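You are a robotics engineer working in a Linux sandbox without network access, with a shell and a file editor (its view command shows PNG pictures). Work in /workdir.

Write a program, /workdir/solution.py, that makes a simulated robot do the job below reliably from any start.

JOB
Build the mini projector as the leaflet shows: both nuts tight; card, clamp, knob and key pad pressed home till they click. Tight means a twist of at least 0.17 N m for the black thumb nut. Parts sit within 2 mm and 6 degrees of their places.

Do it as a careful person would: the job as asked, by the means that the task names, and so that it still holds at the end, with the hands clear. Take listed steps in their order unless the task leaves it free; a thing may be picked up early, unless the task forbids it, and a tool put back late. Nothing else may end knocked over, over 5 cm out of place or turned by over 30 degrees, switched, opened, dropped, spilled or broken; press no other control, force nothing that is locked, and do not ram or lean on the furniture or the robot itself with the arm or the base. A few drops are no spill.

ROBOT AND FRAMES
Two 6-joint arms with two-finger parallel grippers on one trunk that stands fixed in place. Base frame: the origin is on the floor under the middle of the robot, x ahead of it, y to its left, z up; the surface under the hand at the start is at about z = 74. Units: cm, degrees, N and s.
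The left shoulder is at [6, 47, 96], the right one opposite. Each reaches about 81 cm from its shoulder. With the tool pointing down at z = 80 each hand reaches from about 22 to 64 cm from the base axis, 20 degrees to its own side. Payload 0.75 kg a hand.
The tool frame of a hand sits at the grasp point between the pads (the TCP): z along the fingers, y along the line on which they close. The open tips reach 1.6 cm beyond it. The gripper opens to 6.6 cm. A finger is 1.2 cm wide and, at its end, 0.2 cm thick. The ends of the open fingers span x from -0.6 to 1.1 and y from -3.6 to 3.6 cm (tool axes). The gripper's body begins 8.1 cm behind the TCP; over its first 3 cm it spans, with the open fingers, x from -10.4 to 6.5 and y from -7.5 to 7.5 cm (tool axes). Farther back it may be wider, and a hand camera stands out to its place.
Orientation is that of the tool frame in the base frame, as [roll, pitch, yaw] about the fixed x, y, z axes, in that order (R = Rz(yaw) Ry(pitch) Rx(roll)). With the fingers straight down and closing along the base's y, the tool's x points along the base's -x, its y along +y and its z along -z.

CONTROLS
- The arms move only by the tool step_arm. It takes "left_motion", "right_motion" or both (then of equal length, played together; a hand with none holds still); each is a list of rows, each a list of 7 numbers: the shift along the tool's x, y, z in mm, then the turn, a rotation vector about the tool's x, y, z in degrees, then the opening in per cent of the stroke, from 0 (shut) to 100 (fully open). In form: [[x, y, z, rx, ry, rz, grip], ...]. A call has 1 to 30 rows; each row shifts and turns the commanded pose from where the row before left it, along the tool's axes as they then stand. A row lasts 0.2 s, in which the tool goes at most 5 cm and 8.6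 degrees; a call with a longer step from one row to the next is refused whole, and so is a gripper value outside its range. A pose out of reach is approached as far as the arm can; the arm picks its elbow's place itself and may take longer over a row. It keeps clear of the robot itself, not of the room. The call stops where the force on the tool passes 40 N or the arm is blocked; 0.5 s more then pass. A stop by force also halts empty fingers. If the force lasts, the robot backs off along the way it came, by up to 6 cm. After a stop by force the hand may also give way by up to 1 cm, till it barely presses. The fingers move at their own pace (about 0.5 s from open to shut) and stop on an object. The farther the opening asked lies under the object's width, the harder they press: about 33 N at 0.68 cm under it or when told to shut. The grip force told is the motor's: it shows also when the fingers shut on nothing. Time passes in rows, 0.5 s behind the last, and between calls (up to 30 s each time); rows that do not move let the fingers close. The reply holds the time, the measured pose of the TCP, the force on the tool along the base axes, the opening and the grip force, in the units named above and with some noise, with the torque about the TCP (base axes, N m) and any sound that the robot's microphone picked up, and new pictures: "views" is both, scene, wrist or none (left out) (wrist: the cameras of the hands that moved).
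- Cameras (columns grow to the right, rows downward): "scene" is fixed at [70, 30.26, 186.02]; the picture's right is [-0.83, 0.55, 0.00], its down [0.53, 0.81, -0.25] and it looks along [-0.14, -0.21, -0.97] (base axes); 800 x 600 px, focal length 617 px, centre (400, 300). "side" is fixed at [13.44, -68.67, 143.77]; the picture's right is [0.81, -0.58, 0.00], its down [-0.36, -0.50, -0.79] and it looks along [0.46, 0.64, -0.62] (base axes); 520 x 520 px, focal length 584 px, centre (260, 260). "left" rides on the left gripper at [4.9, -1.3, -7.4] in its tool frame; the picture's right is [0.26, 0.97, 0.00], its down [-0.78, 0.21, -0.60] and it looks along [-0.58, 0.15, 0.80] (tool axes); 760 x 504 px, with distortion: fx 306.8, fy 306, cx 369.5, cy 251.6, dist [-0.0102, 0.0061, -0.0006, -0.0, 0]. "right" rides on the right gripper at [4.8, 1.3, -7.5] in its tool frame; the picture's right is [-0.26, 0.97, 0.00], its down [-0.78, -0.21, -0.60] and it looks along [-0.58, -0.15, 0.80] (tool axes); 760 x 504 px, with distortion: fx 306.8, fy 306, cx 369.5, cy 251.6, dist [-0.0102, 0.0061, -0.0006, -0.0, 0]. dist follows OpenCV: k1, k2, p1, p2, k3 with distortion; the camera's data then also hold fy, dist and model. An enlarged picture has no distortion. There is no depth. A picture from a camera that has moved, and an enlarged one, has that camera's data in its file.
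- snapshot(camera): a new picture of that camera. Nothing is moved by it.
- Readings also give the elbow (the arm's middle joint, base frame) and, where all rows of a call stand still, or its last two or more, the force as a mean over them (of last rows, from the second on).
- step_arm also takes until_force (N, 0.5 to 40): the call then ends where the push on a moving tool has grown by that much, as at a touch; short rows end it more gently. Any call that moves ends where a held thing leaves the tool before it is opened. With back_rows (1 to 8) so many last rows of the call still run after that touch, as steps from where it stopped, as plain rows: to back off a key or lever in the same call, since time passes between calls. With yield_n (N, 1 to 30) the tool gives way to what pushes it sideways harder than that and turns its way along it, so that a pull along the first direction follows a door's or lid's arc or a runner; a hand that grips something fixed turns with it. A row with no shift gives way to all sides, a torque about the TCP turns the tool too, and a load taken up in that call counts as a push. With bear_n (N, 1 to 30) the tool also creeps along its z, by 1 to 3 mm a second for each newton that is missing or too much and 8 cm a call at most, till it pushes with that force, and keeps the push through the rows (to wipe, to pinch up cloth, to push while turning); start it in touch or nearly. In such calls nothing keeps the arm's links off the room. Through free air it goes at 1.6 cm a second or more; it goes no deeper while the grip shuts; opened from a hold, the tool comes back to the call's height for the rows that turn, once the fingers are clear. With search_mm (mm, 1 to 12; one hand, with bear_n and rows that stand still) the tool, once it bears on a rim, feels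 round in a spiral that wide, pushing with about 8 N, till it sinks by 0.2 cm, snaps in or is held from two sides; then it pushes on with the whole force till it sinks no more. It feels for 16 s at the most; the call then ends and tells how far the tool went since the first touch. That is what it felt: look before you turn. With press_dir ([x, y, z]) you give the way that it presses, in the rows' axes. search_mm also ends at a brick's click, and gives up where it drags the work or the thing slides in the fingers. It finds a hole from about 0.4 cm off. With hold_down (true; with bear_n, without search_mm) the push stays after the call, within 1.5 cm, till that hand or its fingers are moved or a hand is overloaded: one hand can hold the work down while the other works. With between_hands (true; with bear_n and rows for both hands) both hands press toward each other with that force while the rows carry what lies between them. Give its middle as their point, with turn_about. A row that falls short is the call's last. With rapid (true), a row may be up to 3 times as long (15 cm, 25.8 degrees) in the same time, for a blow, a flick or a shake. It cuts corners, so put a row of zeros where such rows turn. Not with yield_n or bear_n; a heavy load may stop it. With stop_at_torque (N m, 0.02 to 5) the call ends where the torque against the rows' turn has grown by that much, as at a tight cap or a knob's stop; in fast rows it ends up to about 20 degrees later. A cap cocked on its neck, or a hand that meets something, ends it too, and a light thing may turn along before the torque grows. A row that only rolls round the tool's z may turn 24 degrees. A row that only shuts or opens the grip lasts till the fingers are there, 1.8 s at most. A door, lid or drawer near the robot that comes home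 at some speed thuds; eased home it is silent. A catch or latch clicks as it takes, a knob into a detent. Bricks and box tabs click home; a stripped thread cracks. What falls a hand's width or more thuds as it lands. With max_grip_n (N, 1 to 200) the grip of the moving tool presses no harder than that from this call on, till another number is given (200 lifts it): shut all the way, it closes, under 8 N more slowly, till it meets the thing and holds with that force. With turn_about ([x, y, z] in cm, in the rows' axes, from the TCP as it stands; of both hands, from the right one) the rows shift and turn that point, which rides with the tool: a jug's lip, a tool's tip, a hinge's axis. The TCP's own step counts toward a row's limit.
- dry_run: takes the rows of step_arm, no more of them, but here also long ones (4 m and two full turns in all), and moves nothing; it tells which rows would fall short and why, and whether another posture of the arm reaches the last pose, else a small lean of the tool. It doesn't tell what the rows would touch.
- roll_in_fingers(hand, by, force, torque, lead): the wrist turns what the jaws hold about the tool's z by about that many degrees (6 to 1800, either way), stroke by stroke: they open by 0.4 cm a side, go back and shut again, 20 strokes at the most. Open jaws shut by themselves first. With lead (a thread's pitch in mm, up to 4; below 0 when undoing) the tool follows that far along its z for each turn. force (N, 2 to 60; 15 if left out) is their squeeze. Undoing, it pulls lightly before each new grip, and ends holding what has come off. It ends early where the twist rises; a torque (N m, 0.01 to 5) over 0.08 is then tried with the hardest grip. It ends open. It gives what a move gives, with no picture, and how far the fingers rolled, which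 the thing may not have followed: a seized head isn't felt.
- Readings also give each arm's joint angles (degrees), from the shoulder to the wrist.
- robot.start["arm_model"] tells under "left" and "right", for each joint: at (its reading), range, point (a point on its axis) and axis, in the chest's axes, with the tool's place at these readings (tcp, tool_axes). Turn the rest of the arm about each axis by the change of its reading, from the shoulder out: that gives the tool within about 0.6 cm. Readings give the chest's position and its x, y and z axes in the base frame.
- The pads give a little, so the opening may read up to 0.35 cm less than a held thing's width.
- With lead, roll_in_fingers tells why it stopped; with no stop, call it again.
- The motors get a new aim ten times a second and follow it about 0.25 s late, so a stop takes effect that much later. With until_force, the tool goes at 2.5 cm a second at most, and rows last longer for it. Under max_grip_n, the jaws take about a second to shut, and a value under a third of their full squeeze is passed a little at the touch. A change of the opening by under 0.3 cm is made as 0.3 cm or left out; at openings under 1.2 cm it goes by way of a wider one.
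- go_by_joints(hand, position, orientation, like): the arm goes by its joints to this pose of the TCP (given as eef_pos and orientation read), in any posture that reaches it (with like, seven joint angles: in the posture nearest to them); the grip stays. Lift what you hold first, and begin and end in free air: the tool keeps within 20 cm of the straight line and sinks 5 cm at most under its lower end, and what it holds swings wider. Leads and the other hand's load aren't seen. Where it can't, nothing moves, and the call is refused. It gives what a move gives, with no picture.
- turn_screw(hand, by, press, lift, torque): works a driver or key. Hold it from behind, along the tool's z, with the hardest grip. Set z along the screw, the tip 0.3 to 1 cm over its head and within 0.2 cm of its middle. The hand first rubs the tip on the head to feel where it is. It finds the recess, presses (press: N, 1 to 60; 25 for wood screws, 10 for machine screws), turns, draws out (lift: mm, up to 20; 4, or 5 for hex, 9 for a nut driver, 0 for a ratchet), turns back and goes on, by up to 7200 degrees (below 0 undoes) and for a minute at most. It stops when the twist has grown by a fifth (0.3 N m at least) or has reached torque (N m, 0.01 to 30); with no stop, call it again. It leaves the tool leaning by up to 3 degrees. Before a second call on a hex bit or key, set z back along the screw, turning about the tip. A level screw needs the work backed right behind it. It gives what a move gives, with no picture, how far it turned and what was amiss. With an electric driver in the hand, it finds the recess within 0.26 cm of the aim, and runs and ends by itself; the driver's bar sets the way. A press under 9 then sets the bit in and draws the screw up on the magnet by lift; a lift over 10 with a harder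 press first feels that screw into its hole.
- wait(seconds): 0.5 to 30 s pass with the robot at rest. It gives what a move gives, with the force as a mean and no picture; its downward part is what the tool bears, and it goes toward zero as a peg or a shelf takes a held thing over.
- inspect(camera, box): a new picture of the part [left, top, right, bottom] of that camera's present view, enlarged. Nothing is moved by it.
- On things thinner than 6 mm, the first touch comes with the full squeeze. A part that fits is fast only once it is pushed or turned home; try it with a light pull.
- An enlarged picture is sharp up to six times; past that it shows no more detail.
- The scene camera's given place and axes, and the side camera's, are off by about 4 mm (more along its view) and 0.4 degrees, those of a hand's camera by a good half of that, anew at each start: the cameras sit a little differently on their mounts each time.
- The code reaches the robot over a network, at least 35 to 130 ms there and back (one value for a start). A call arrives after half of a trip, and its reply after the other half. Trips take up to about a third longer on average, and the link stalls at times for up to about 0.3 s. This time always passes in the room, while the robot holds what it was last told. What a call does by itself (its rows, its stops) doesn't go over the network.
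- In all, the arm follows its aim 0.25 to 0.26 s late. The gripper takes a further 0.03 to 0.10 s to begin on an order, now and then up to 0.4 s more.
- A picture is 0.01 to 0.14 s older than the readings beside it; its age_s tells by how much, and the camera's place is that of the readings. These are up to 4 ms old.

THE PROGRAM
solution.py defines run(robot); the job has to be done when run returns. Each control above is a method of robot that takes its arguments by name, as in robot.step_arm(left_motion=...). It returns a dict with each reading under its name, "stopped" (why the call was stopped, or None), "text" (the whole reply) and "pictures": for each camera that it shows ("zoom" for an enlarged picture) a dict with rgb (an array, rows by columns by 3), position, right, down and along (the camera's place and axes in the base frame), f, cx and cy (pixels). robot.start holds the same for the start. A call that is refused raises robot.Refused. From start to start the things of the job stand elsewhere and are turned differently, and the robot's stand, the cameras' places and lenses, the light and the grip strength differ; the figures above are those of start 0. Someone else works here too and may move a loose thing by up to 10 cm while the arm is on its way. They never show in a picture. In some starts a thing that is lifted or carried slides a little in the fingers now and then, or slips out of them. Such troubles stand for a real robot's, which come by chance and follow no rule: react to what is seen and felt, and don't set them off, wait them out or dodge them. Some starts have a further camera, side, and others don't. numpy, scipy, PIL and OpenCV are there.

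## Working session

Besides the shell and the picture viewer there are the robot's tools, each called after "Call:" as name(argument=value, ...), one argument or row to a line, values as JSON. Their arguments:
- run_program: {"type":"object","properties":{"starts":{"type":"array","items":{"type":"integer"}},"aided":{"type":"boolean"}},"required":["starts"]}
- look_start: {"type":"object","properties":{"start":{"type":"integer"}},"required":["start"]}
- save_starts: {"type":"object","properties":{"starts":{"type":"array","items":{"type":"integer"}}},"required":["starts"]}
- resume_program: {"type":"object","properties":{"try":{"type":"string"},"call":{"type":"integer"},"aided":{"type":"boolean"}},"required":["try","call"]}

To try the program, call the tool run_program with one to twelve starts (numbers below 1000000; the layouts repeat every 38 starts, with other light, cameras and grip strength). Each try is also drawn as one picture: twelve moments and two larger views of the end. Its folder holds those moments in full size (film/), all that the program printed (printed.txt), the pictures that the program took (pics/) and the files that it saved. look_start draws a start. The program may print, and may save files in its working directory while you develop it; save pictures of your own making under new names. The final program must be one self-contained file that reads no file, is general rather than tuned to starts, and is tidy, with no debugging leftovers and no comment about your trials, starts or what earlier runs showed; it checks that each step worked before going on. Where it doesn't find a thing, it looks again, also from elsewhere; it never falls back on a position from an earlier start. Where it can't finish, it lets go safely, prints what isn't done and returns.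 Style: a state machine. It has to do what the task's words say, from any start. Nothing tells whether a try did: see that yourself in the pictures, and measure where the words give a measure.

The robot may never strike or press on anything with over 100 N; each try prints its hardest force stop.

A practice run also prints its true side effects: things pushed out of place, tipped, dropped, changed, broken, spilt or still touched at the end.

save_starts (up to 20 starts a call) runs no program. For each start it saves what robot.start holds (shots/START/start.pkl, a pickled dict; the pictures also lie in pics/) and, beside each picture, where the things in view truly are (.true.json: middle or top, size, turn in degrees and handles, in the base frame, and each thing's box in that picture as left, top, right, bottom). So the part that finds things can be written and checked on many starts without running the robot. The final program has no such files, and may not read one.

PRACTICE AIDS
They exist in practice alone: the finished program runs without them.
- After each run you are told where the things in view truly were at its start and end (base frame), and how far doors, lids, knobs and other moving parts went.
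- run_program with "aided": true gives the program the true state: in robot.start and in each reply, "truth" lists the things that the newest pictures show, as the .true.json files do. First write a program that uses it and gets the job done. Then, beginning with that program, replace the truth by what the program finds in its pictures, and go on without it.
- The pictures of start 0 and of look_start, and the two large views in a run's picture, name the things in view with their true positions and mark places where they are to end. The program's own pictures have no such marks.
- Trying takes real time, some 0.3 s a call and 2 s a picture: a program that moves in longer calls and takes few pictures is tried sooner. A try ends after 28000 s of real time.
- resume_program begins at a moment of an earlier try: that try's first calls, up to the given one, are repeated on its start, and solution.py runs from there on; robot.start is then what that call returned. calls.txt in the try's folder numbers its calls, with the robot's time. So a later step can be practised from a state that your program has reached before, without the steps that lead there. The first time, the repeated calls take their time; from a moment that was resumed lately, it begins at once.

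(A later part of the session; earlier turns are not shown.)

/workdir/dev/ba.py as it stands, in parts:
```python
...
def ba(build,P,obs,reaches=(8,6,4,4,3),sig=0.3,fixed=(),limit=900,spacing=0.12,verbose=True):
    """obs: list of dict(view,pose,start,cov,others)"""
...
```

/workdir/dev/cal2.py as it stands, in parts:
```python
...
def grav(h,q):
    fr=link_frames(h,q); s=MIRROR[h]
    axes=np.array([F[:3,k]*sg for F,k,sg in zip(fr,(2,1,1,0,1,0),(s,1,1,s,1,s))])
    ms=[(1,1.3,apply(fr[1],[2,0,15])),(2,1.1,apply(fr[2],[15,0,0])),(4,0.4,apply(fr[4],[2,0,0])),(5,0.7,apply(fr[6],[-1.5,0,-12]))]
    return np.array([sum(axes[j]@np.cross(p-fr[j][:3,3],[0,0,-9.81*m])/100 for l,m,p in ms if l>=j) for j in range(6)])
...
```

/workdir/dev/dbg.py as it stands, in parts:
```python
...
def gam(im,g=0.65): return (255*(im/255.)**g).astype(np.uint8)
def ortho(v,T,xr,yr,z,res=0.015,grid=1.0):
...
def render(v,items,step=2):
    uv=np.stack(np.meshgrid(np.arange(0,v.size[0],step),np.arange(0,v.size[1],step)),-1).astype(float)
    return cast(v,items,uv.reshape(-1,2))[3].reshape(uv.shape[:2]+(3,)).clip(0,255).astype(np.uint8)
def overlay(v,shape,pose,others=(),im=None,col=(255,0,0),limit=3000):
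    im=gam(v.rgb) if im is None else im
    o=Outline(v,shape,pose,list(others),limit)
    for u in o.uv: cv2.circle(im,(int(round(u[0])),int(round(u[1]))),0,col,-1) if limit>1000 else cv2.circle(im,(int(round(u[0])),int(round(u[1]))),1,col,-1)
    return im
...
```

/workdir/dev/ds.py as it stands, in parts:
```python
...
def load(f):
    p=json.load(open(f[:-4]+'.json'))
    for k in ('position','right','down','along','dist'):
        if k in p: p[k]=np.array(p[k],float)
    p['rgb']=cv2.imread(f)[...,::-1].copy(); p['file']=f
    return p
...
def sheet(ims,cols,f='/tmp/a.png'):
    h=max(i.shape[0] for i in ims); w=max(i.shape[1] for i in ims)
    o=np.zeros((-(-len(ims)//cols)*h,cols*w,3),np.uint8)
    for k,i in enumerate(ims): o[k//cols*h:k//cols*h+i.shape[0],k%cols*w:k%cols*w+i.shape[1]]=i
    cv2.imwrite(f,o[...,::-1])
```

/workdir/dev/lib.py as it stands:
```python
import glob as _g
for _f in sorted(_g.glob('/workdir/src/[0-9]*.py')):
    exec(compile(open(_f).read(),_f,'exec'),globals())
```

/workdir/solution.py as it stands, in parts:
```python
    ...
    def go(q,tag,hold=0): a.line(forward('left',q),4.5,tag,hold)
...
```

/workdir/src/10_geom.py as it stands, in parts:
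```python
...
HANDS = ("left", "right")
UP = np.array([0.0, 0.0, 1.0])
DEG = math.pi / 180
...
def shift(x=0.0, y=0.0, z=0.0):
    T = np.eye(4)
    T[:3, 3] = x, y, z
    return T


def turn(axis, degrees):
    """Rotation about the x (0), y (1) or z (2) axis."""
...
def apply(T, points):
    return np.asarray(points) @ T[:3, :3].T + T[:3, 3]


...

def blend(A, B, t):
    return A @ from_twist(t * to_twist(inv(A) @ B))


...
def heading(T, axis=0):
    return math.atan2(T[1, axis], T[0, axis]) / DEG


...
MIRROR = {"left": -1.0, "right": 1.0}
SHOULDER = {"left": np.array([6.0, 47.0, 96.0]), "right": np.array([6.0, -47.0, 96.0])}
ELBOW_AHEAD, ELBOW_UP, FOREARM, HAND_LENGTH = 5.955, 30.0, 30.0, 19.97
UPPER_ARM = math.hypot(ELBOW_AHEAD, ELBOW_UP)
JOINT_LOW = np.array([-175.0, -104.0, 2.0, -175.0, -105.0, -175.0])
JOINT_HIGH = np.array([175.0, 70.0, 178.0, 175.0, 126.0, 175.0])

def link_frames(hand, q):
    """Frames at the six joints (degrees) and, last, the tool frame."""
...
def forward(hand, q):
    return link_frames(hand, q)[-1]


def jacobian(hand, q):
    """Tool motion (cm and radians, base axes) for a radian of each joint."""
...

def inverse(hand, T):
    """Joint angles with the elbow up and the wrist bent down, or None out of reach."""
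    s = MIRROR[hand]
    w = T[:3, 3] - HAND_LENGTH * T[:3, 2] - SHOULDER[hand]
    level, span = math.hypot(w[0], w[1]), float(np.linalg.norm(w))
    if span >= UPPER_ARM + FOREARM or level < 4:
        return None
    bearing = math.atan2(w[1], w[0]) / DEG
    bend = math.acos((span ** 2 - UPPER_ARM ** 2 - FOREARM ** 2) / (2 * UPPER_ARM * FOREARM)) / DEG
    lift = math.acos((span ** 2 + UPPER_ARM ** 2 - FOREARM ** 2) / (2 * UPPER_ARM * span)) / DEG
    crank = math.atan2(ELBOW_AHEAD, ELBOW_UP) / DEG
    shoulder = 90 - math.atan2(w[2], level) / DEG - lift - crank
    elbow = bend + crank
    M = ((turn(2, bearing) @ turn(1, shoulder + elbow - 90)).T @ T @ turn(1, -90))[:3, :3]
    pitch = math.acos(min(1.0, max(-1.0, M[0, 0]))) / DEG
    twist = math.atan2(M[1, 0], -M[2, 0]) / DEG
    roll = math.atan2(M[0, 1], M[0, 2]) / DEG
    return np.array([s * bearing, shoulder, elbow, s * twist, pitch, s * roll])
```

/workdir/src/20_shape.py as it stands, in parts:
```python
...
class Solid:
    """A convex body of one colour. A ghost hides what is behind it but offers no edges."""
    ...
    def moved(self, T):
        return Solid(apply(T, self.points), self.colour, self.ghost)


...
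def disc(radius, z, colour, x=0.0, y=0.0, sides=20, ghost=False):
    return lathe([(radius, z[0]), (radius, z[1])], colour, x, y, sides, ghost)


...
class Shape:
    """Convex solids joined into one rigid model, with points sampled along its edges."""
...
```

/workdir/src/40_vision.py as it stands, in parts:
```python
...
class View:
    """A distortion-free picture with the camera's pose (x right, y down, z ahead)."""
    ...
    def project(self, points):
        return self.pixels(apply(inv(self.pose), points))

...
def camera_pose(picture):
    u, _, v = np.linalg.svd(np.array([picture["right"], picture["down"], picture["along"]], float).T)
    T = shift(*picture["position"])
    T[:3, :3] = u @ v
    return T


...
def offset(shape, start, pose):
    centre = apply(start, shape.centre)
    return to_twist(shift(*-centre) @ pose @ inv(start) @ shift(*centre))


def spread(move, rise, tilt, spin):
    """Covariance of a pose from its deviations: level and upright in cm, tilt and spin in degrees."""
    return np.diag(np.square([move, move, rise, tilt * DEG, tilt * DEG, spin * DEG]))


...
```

View /tmp/a.png

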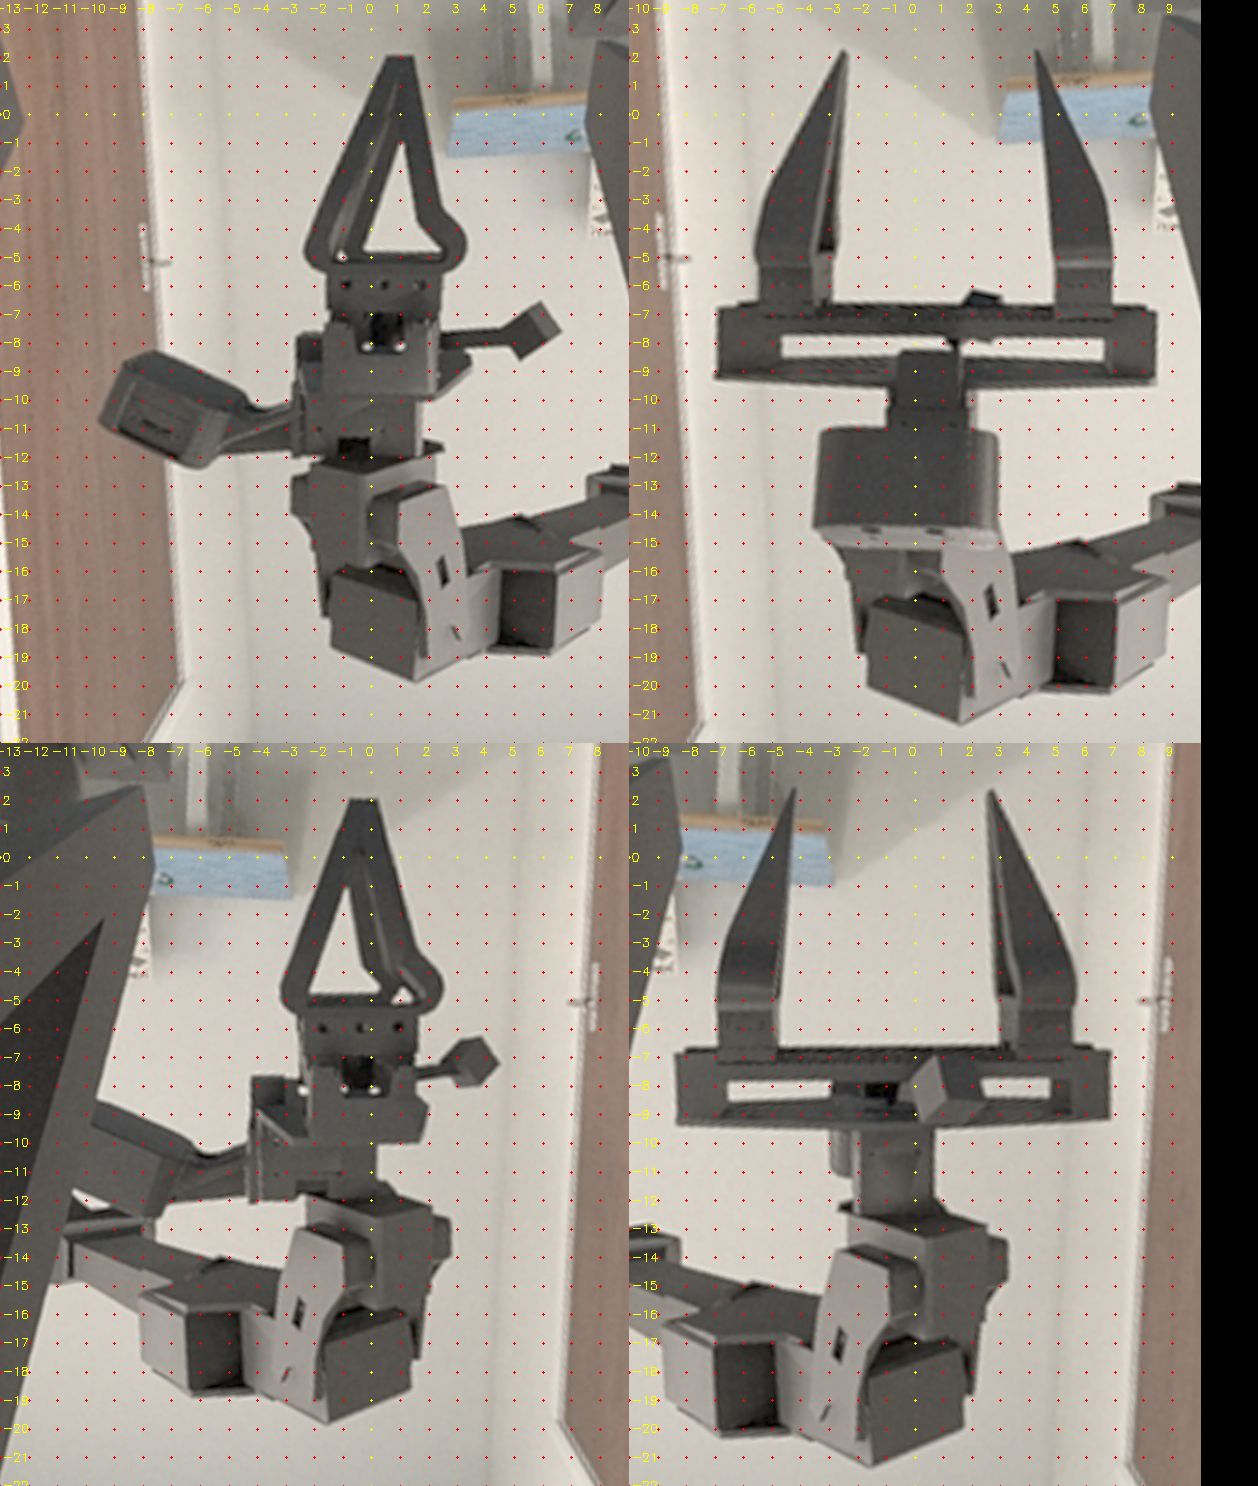

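```bash
cd /workdir/dev; export OMP_NUM_THREADS=1; cat > m_finger.py <<'E'
from ba import *
K=(38,38,38)
def hand(p,op=6.61):
    g=type('p',(),p); S=[]
    for s in (1,-1):
        def ring(x0,x1,t,z,t2=None): return [(x0,s*op/2,z),(x1,s*op/2,z),(x0,s*(op/2+t),z),(x1,s*(op/2+(t2 or t)),z)]
        S.append(Solid(ring(g.a0,g.a1,g.t0,g.zt)+ring(g.b0,g.b1,g.t1,-2.0),K))
        S.append(Solid(ring(g.b0,g.b1,g.t1,-2.0)+ring(-2.8,2.45,2.1,-5)+ring(-2.0,2.1,2.1,-7.5),K,True))
        S.append(disc(1.0,sorted((s*op/2,s*(op/2+2.1))),K,0,0,12,True).moved(shift(2.0,0,-4.85)@turn(0,-90)))
    return S
def undist(p):
    Km=np.array([[p['f'],0,p['cx']-.5],[0,p.get('fy',p['f']),p['cy']-.5],[0,0,1]]); K2=Km.copy(); K2[1,1]=p['f']
    return dict(p,rgb=cv2.undistort(p['rgb'],Km,np.array(p['dist']),None,K2))
def tool(r,h):
    T=np.eye(4); T[:3,3]=r[h+'_eef_pos']; T[:3,:3]=Rotation.from_euler('xyz',r[h+'_orientation'],degrees=True).as_matrix(); return T
if __name__=='__main__':
    P=dict(a0=-0.1,a1=0.85,t0=0.2,zt=1.6,b0=-1.5,b1=1.9,t1=1.6)
    sh=Shape(hand(P),0.06); obs=[]
    for s in range(0,30):
        r=pickle.load(open(f'/workdir/shots/{s}/start.pkl','rb'))
        for h in HANDS:
            p=undist(r['pictures'][h]); v=View(p,inv(tool(r,h))@camera_pose(p))
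            F=fit([v],sh,np.eye(4),spread(.3,.3,.3,.3))
            if F.quality>.25: obs.append(dict(view=v,pose=F.pose,start=np.eye(4),cov=spread(.25,.3,.2,.2),h=h))
    P=ba(hand,P,obs,(10,8,6,4,4,3,3),spacing=0.06,fixed=('zt',)); sh=Shape(hand(P),0.03)
    for h in HANDS:
        d=np.array([offset(sh,np.eye(4),o['pose']) for o in obs if o['h']==h])*[1,1,1,57,57,57]; print(h,len(d),d.mean(0),d.std(0))
    ims=[overlay(o['view'],sh,o['pose']) for o in obs[:2]]
    log=pickle.load(open('/workdir/data/grip_start0/log.pkl','rb')); fs=sorted(glob.glob('/workdir/data/grip_start0/pics/*zoom.png')); k=0
    for e in log:
        if e['tag']!='pic': last=e; continue
        f=fs[k]; k+=1
        if e['what']=='own':
            p=load(f); v=View(p,inv(last['read'])@camera_pose(p)); op=last['r']['left_opening']; sh=Shape(hand(P,op),0.04)
            F=fit([v],sh,np.eye(4),spread(.3,.3,.3,.3)); print(op,round(F.quality,2),offset(sh,np.eye(4),F.pose)*[1,1,1,57,57,57],np.sqrt(np.diag(F.cov))[:3])
            if k in(2,5): ims.append(overlay(v,sh,F.pose))
    sheet(ims,2)
E
python m_finger.py
```

```text
q [0.69 0.74 0.72 0.69 0.67 0.73 0.47 0.68 0.63 0.64 0.66 0.76 0.75 0.68]
a0=0.107?, a1=1.016?, t0=-0.212, b0=-0.911?, b1=1.824?, t1=1.280
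left 5 [ 0.112 -0.189 -0.616 -0.44   0.082  0.195] [0.132 0.141 0.287 0.059 0.15  0.23 ]
right 9 [ 0.006  0.116 -0.554  0.407 -0.035 -0.019] [0.193 0.117 0.253 0.093 0.15  0.133]
6.61 0.67 [ 0.225 -0.072 -0.332 -0.355  0.122 -0.012] [0.01  0.014 0.017]
5.02 0.68 [ 0.341 -0.082 -0.562 -0.418  0.023 -0.064] [0.01  0.012 0.021]
3.31 0.63 [ 0.605 -0.16  -1.239 -0.553 -0.093  0.071] [0.013 0.012 0.033]
2.01 0.47 [0.041 0.292 0.238 0.166 0.023 0.075] [0.04  0.016 0.103]
0.61 0.58 [ 0.196 -0.033  0.084 -0.359 -0.516  0.03 ] [0.097 0.033 0.256]
0.0 0.68 [ 0.153  0.008  0.095 -0.348 -0.616  0.078] [0.108 0.036 0.272]
```

View /tmp/a.png

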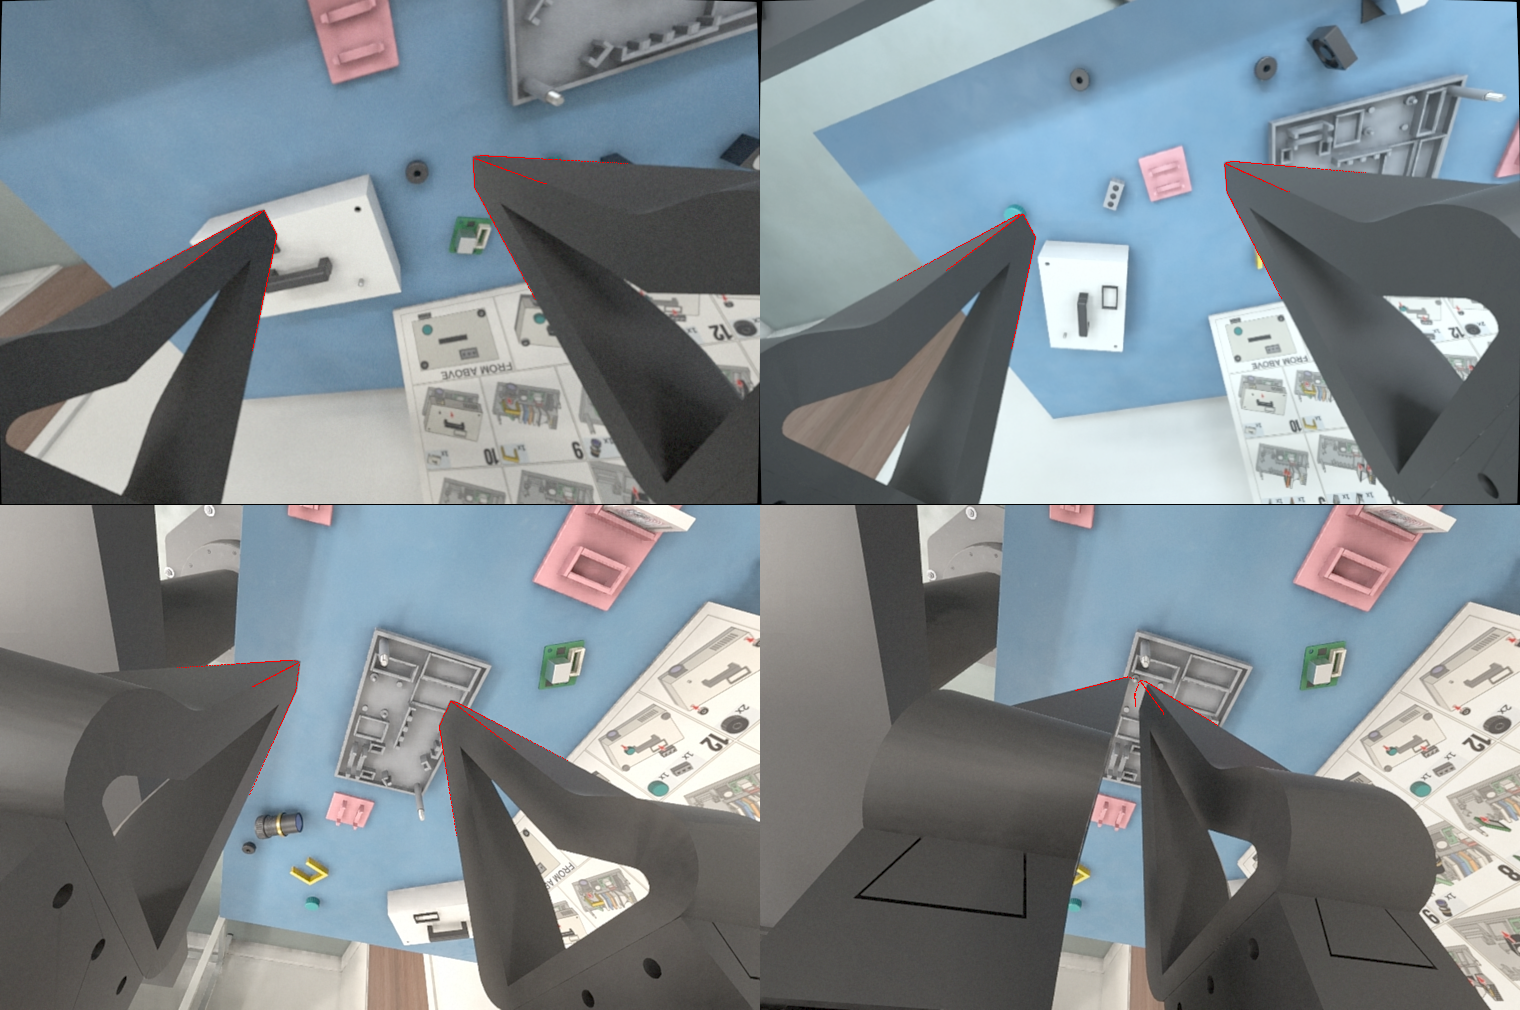

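```bash
cd /workdir/dev; export OMP_NUM_THREADS=1; cat > m_finger2.py <<'E'
from dbg import *
from m_finger import undist,tool
from scipy.optimize import least_squares
log=pickle.load(open('/workdir/data/grip_start0/log.pkl','rb')); fs=sorted(glob.glob('/workdir/data/grip_start0/pics/*zoom.png')); k=0; ims=[]
for e in log:
    if e['tag']!='pic': last=e; continue
    f=fs[k]; k+=1
    if e['what']=='own':
        p=load(f); v=View(p,inv(last['read'])@camera_pose(p)); op=last['r']['left_opening']
        ims.append(ortho(v,shift(z=1.6)@turn(2,90)@turn(1,180),(-4.2,4.2),(-0.8,1.8),0,0.011,0.5)); print(op)
sheet(ims,2)
E
python m_finger2.py
```

```text
6.61
5.02
3.31
2.01
0.61
0.0
```

View /tmp/a.png

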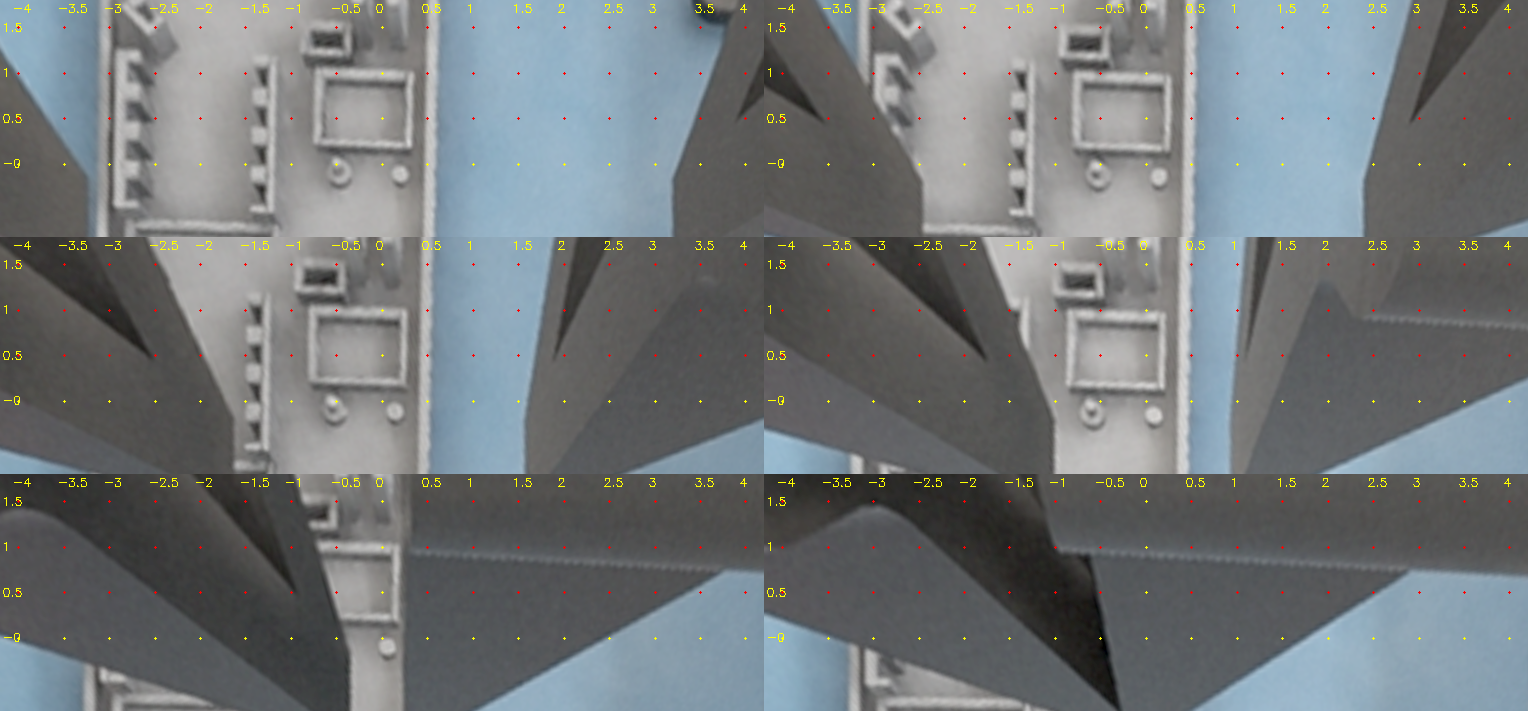

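```bash
cd /workdir/dev; export OMP_NUM_THREADS=1; python - <<'E'
s=open('m_finger.py').read()
s=s.replace("def ring(x0,x1,t,z,t2=None): return [(x0,s*op/2,z),(x1,s*op/2,z),(x0,s*(op/2+t),z),(x1,s*(op/2+(t2 or t)),z)]","def ring(x0,x1,t,z): i=op/2+g.i*(1.6-z); return [(x0,s*i,z),(x1,s*i,z),(x0,s*(op/2+t),z),(x1,s*(op/2+t),z)]")
s=s.replace("ring(-2.8,2.45,2.1,-5)+ring(-2.0,2.1,2.1,-7.5)","ring(-2.8,2.45,2.9,-5)+ring(-2.0,2.1,2.9,-7.5)").replace("sorted((s*op/2,s*(op/2+2.1)))","sorted((s*(op/2+0.8),s*(op/2+2.9)))")
s=s.replace("dict(a0=-0.1,a1=0.85,t0=0.2,zt=1.6,b0=-1.5,b1=1.9,t1=1.6)","dict(a0=0.1,a1=1.0,t0=0.1,zt=1.6,b0=-1.2,b1=1.9,t1=1.7,i=0.11)")
s=s.replace("if k in(2,5): ims.append(overlay(v,sh,F.pose))","if k in(2,5): ims.append((overlay(v,sh,F.pose)*0.8+0.2*render(v,[(sh,F.pose)],1)*[2,2,0]).astype(np.uint8))").replace("obs[:2]]","obs[:0]]")
open('m_finger.py','w').write(s)
E
python m_finger.py
```

```text
q [0.64 0.65 0.78 0.7  0.66 0.74 0.7  0.76 0.74 0.72 0.57 0.72 0.71 0.69 0.71 0.68 0.64 0.6  0.66 0.75 0.74 0.72 0.62 0.71 0.69 0.7  0.64 0.7  0.66 0.7  0.68 0.68 0.66 0.71 0.67 0.73 0.71 0.75 0.66
 0.68 0.63 0.75 0.8  0.78 0.69 0.69 0.71 0.69 0.76 0.73 0.56 0.7  0.73 0.68 0.73 0.78 0.62 0.67 0.75 0.7 ]
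a0=-0.143?, a1=0.855?, t0=0.109, b0=-1.373?, b1=1.565?, t1=1.737, i=0.090
left 30 [-0.013  0.007 -0.006 -0.041  0.018  0.074] [0.192 0.131 0.223 0.116 0.086 0.154]
right 30 [-0.008 -0.023  0.028  0.084 -0.021 -0.135] [0.2   0.154 0.242 0.094 0.106 0.105]
6.61 0.67 [ 0.186  0.048  0.265 -0.005  0.012  0.105] [0.011 0.015 0.018]
5.02 0.74 [ 0.196  0.07   0.295 -0.032  0.035  0.102] [0.011 0.014 0.023]
3.31 0.75 [ 0.22   0.059  0.24  -0.091  0.006  0.155] [0.013 0.013 0.033]
2.01 0.72 [ 0.258  0.06   0.175 -0.054  0.004  0.106] [0.02  0.014 0.053]
0.61 0.73 [ 0.309  0.046 -0.028 -0.1    0.105 -0.289] [0.063 0.019 0.165]
0.0 0.62 [ 0.213  0.091  0.053  0.104  0.203 -0.5  ] [0.11  0.038 0.276]
```

View /tmp/a.png

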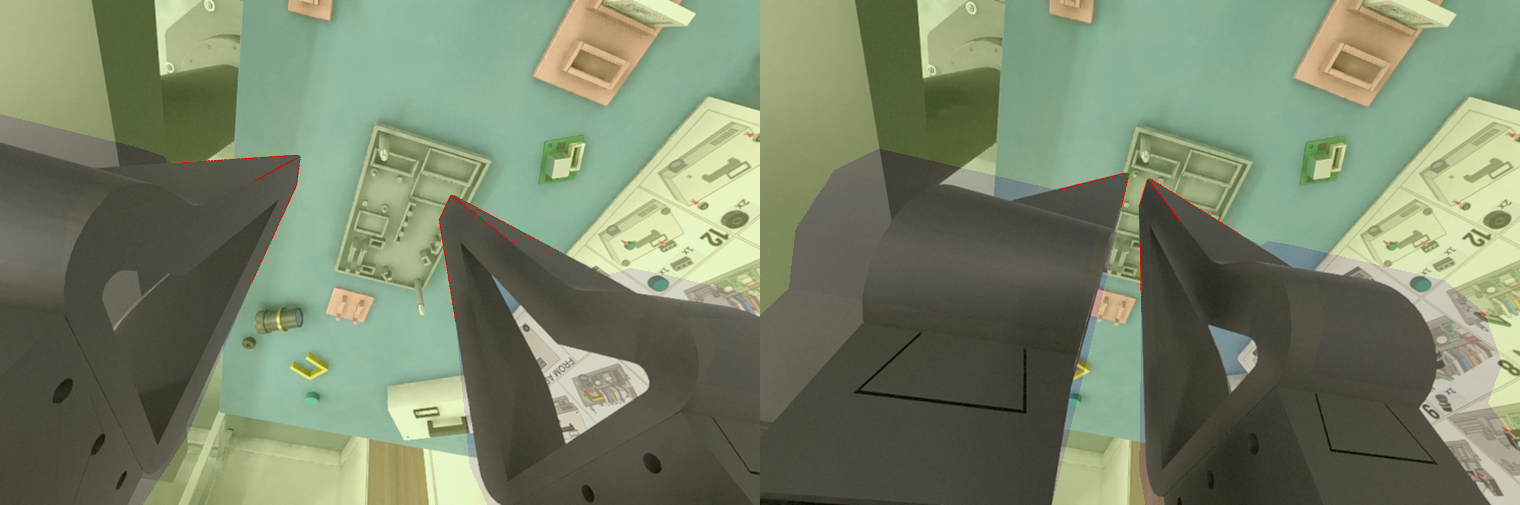

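```bash
cd /workdir
cd dev; export OMP_NUM_THREADS=1; cat > /tmp/t.py <<'E'
import sys; sys.path.insert(0,'/workdir/dev')
from dbg import *
ims=[]
for s in (4,7,17,24):
    r=pickle.load(open(f'/workdir/shots/{s}/start.pkl','rb'))
    ims.append(cv2.resize(gam(r['pictures']['scene']['rgb'],.8),(480,360),interpolation=cv2.INTER_AREA)); ims.append(cv2.resize(gam(r['pictures']['side']['rgb'],.8),(360,360),interpolation=cv2.INTER_AREA))
cv2.imwrite('/tmp/a.png',np.vstack([np.hstack(ims[:4]),np.hstack(ims[4:])])[...,::-1])
for s in range(0,38):
    r=pickle.load(open(f'/workdir/shots/{s}/start.pkl','rb')); print(s,np.round(r['pictures']['scene']['position']).astype(int),end=' ')
E
python /tmp/t.py
```

```text
0 [ 70  30 186] 1 [-11   2 211] 2 [ 17  19 189] 3 [ 34 -12 181] 4 [ 43  37 219] 5 [  9  21 183] 6 [ 28  23 184] 7 [ 29   6 193] 8 [  0  25 216] 9 [ 68  -1 179] 10 [ -9 -10 215] 11 [ 77  35 181] 12 [ 65  -2 187] 13 [  0  10 207] 14 [ -8  -4 217] 15 [ 64  26 219] 16 [ 28 -11 183] 17 [ 64   1 186] 18 [ 27 -36 185] 19 [ -4  27 221] 20 [  2  43 210] 21 [ -3   0 185] 22 [ 20  -7 183] 23 [  3   0 184] 24 [ 57   4 184] 25 [ 11  56 222] 26 [ 48  16 224] 27 [ 43   4 223] 28 [ -2   2 212] 29 [ 62  16 184] 30 [ 66  10 194] 31 [ 16 -16 189] 32 [ 20  34 187] 33 [ 21   1 186] 34 [  2  35 217] 35 [ 76  -6 176] 36 [ -5   1 219] 37 [ 61  32 183] 
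```

View /tmp/a.png

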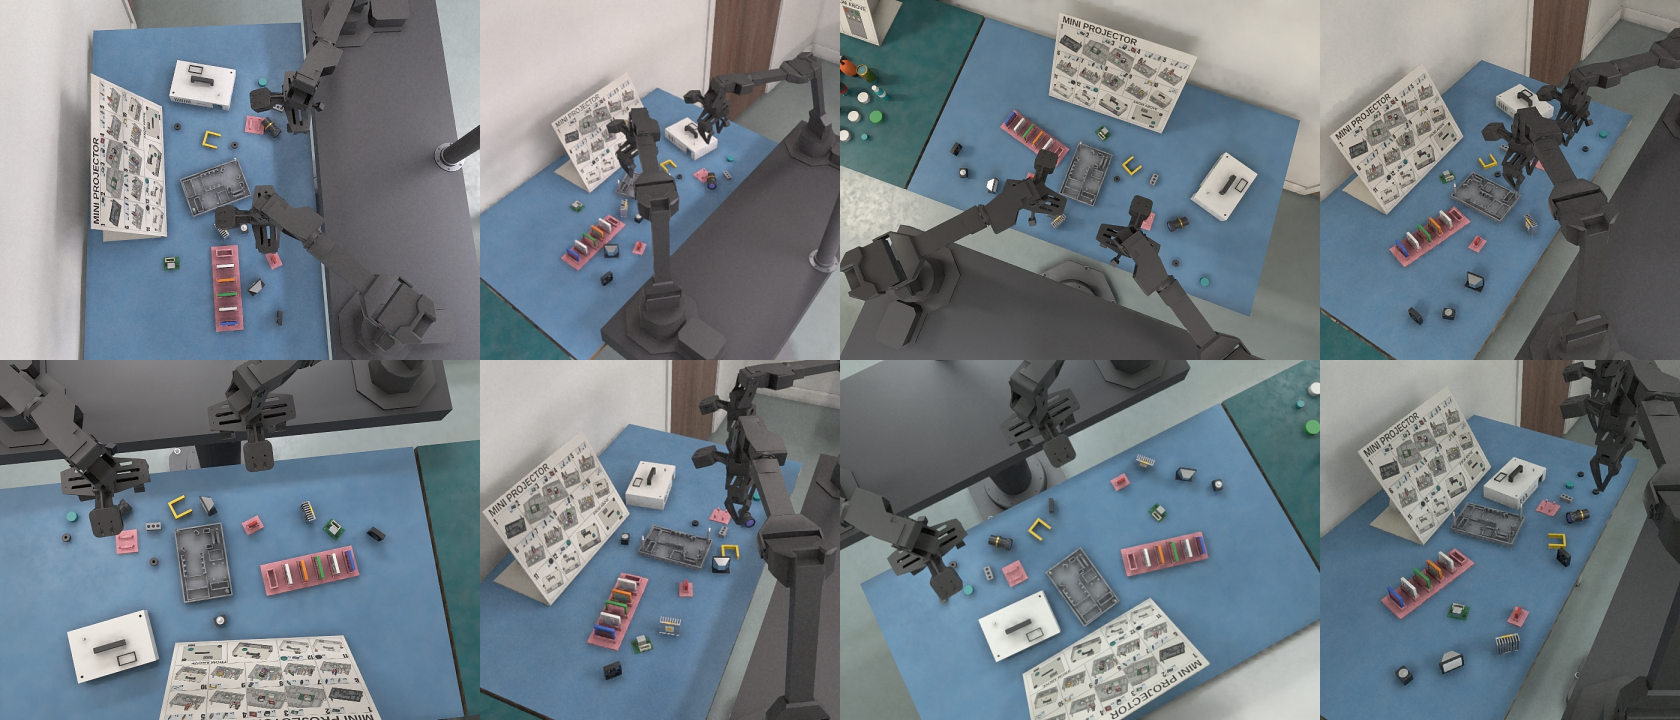

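```bash
cd /workdir/dev; export OMP_NUM_THREADS=1; cat > m_room.py <<'E'
from ba import *
from scipy.optimize import least_squares
R=[pickle.load(open(f'/workdir/shots/{s}/start.pkl','rb')) for s in range(38)]
v=View(R[0]['pictures']['scene'])
def pts(p): x,y,yaw,w,h,a=p; return apply(shift(x,y,74)@turn(2,yaw)@turn(1,a),[[0,-w,0],[0,w,0],[0,-w,h],[0,w,h]])
p=least_squares(lambda p:(v.project(pts(p))-[[301,258],[428,455],[193,253],[338,512]]).ravel(),[60,10,0,20,30,30]).x; print(p)
def leaf(P):
    g=type('p',(),P); return [box((0,0.15),g.w,(0,g.h),(205,200,190)).moved(turn(1,g.a))]
P=dict(w=p[3],h=p[4],a=p[5]); sh=Shape(leaf(P),0.4); obs=[]
for s,r in enumerate(R):
    vs=[View(r['pictures'][c]) for c in ('scene','side')]
    F=max([fit(vs[:1],sh,shift(p[0]+dx,p[1]+dy,74)@turn(2,p[2]),spread(2.5,.3,.3,4)) for dx in(-4,0,4,8) for dy in (-12,-6,0,6)],key=lambda f:f.merit)
    print(s,round(F.quality,2),F.pose[:2,3].round(0),round(heading(F.pose)),end=' | ')
    if F.quality>.3:
        obs.append(dict(view=vs[0],pose=F.pose,start=F.pose,cov=spread(1,.3,.3,2)))
print(); P=ba(leaf,P,obs,(8,6,4,3),sig=3,spacing=0.4)
def slab(P):
    g=type('p',(),P); return [box((g.x0,g.x1),g.y,(g.z0,g.z1),(60,60,62))]
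ims=[]
for s in (17,24,9):
    for c in ('scene','side'):
        v=View(R[s]['pictures'][c]); ims.append(overlay(v,Shape(slab(dict(x0=-20,x1=18,y=60,z0=80,z1=84)),.3),np.eye(4))[:520])
sheet([np.hstack(ims[i:i+2]) for i in (0,2)],1)
E
python m_room.py
```

```text
[65.041 10.147 -1.495 21.643 28.742 30.954]
0 0.66 [64. 10.] -1 | 1 0.42 [62. 16.] 6 | 2 0.59 [69.  5.] 0 | 3 0.62 [65.  9.] 7 | 4 0.63 [65. -2.] 2 | 5 0.56 [67. 10.] -5 | 6 0.57 [75. -3.] 1 | 7 0.55 [77. 14.] 0 | 8 0.46 [66.  4.] 4 | 9 0.71 [69.  4.] 0 | 10 0.36 [58. 15.] 3 | 11 0.61 [69. 11.] 1 | 12 0.87 [65. 11.] 0 | 13 0.58 [77.  7.] 2 | 14 0.56 [63.  5.] 2 | 15 0.59 [63.  0.] 6 | 16 0.67 [71.  8.] 5 | 17 0.89 [70.  5.] -4 | 18 0.5 [75.  8.] 3 | 19 0.44 [63. 19.] 2 | 20 0.47 [66. 10.] 8 | 21 0.43 [62.  9.] 2 | 22 0.91 [63. -3.] -2 | 23 0.44 [60. -2.] 1 | 24 0.68 [71. -1.] 3 | 25 0.48 [75. 20.] -2 | 26 0.64 [62.  6.] 3 | 27 0.75 [60.  7.] 3 | 28 0.48 [66. 12.] 3 | 29 0.68 [65. -2.] -2 | 30 0.65 [68.  2.] -4 | 31 0.48 [64. 13.] 1 | 32 0.57 [68. 22.] 2 | 33 0.57 [70. 22.] -5 | 34 0.5 [63.  2.] 3 | 35 0.89 [64. -9.] -2 | 36 0.58 [70.  2.] -2 | 37 0.82 [63. 21.] -1 | 
q [0.66 0.43 0.64 0.68 0.63 0.6  0.61 0.64 0.44 0.75 0.36 0.61 0.91 0.63 0.61 0.61 0.71 0.82 0.53 0.45 0.5  0.42 0.91 0.43 0.75 0.54 0.64 0.75 0.47 0.67 0.65 0.54 0.6  0.58 0.54 0.92 0.62 0.81]
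w=21.611, h=28.029?, a=30.989?
```

View /tmp/a.png

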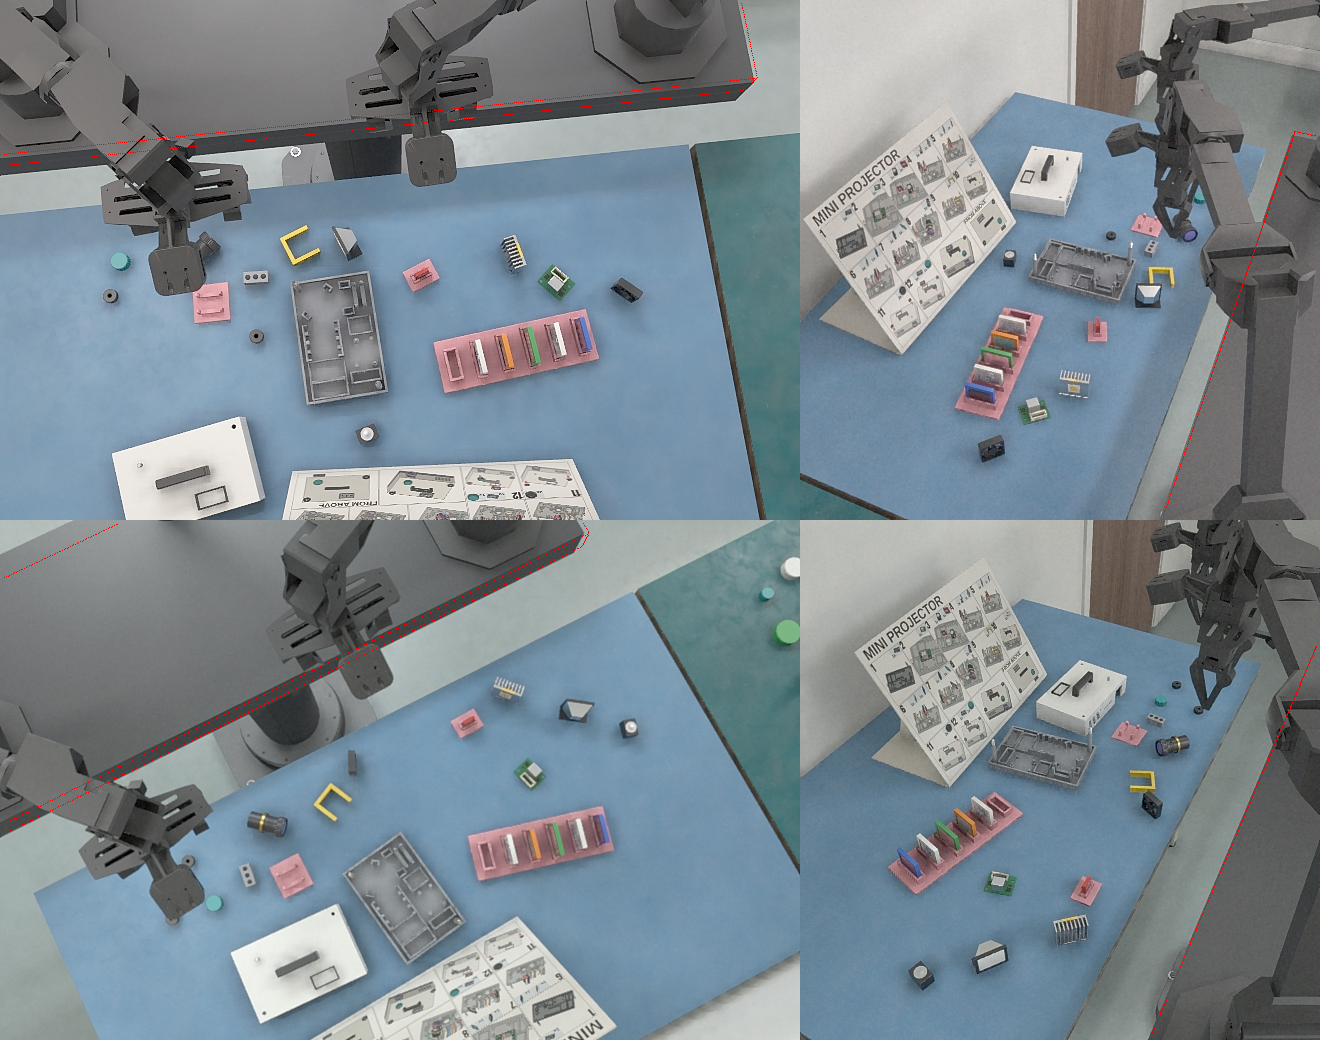

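```bash
cd /workdir
cat > build.sh <<'E'
#!/bin/bash
cd /workdir; cat src/[0-9]*.py > solution.py; [ -n "$1" ] && cat "$1" >> solution.py; python -c "import ast;ast.parse(open('solution.py').read())" && wc -l solution.py
E
chmod +x build.sh
python - <<'E'
s=open('src/10_geom.py').read()
a=s.index('def inverse(hand, T):')
s=s[:a]+'''def inverse(hand, T):
    """Joint angles for tool poses (... x 4 x 4), elbow up and wrist bent down; NaN out of reach."""
    s = MIRROR[hand]
    w = T[..., :3, 3] - HAND_LENGTH * T[..., :3, 2] - SHOULDER[hand]
    level, span = np.hypot(w[..., 0], w[..., 1]), np.linalg.norm(w, axis=-1)
    span = np.where((span < UPPER_ARM + FOREARM) & (level > 4), span, np.nan)
    bearing, crank = np.arctan2(w[..., 1], w[..., 0]), math.atan2(ELBOW_AHEAD, ELBOW_UP)
    elbow = np.arccos((span ** 2 - UPPER_ARM ** 2 - FOREARM ** 2) / (2 * UPPER_ARM * FOREARM)) + crank
    lift = np.arccos((span ** 2 + UPPER_ARM ** 2 - FOREARM ** 2) / (2 * UPPER_ARM * span))
    shoulder = math.pi / 2 - np.arctan2(w[..., 2], level) - lift - crank
    cb, sb, cp, sp = np.cos(bearing), np.sin(bearing), np.sin(shoulder + elbow), -np.cos(shoulder + elbow)
    along = np.einsum("...i,...ij->...j", np.stack([cb * cp, sb * cp, -sp], -1), T[..., :3, :3])
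    x, y, z = T[..., 0, 2], T[..., 1, 2], T[..., 2, 2]
    twist = np.arctan2(cb * y - sb * x, -(cb * x + sb * y) * sp - cp * z)
    pitch, roll = np.arccos(np.clip(along[..., 2], -1, 1)), np.arctan2(along[..., 1], -along[..., 0])
    return np.stack([s * bearing, shoulder, elbow, s * twist, pitch, s * roll], -1) / DEG


def strain(hand, T):
    """How awkward tool poses are for an arm: about 0 when at ease, infinite where it cannot go."""
    q = inverse(hand, T)
    allowed = ((q > JOINT_LOW) & (q < JOINT_HIGH)).all(-1)
    stretch, twist, roll = (np.maximum(v, 0) for v in (66 - q[..., 2], abs(q[..., 3]) - 40, abs(q[..., 5]) - 130))
    lean = np.arccos(np.clip(-T[..., 2, 2], -1, 1)) / DEG
    return np.where(allowed, (stretch / 24) ** 3 + (twist / 50) ** 2 + (roll / 50) ** 2 + (lean / 35) ** 2, np.inf)


def gravity_torques(hand, q):
    """Torque (N m) that the arm's own weight puts on each joint."""
    frames, axes = link_frames(hand, q), jacobian(hand, q)[3:].T
    torques = np.zeros(6)
    for link, mass, centre in LINK_MASSES:
        levers = apply(frames[link], centre) - np.array([F[:3, 3] for F in frames[:link + 1]])
        torques[:link + 1] += (axes[:link + 1] * np.cross(levers, -0.0981 * mass * UP)).sum(1)
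    return torques
'''
s=s.replace('''JOINT_LOW = np.array([-175.0, -104.0, 2.0, -175.0, -105.0, -175.0])
JOINT_HIGH = np.array([175.0, 70.0, 178.0, 175.0, 126.0, 175.0])''','''JOINT_LOW = np.array([-120.0, -98.0, 29.0, -100.0, 14.0, -168.0])
JOINT_HIGH = np.array([120.0, 67.0, 172.0, 100.0, 120.0, 168.0])
LINK_MASSES = ((1, 1.3, (2, 0, 15)), (2, 1.1, (15, 0, 0)), (4, 0.4, (2, 0, 0)), (5, 0.7, (8, 0, 1.5)))''')
s=s.replace('''def blend(A, B, t):''','''def adjoint(T):
    """Carries a twist from the frame's own axes and origin to those of its parent."""
    A = np.kron(np.eye(2), T[:3, :3])
    A[:3, 3:] = np.cross(T[:3, 3], T[:3, :3].T).T
    return A


def blend(A, B, t):''')
open('src/10_geom.py','w').write(s)
E
cd dev; export OMP_NUM_THREADS=1; cat > /tmp/t.py <<'E'
import sys; sys.path.insert(0,'/workdir/dev')
from dbg import *
rng=np.random.default_rng(0)
for h in HANDS:
    q=rng.uniform(JOINT_LOW*[1,.3,1,1,1,1],JOINT_HIGH*[1,.6,.8,1,1,1],(200,6)); T=np.array([forward(h,a) for a in q]); print(np.nanmedian(np.abs(inverse(h,T)-q)),(np.abs(inverse(h,T)-q).max(1)>1e-6).sum())
t=time.time(); strain(h,np.tile(T,(1000,1,1))); print(time.time()-t)
t=time.time(); [inverse(h,T[0]) for i in range(100)]; print((time.time()-t)/100)
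t=time.time(); [gravity_torques(h,q[0]) for i in range(100)]; print((time.time()-t)/100)
from cal2 import grav
print(grav(h,q[0]),gravity_torques(h,q[0]))
import json
for f in sorted(glob.glob('/workdir/data/grip_start0/pics/*zoom.json'))[6:8]: print(json.load(open(f)))
r=pickle.load(open('/workdir/shots/0/start.pkl','rb')); print(r['arm_model']['left'] if 0 else [j['range'] for j in r['arm_model']['left']['joints']] if 'joints' in r['arm_model']['left'] else r['arm_model']['left'].keys())
E
python /tmp/t.py
```

```text
1.0658141036401503e-14 0
1.4210854715202004e-14 2
0.09371018409729004
4.328012466430664e-05
0.00022213220596313478
[ 0.     6.     4.954  0.395  0.106 -0.031] [ 0.     6.001  4.955  0.396  0.106 -0.031]
{'position': [32.78, 25.64, 103.46], 'right': [0.9622, 0.1463, -0.2297], 'down': [0.2292, 0.021, 0.9731], 'along': [0.1472, -0.989, -0.0133], 'f': 610.6, 'cx': 358.8, 'cy': 383.3, 'age_s': 0.038}
{'position': [32.78, 25.64, 103.46], 'right': [0.9622, 0.1463, -0.2297], 'down': [0.2292, 0.021, 0.9731], 'along': [0.1472, -0.989, -0.0133], 'f': 305.1, 'cx': 370.0, 'cy': 251.4, 'age_s': 0.041}
dict_keys(['at', 'range', 'point', 'axis', 'slides', 'tcp', 'tool_axes'])
```

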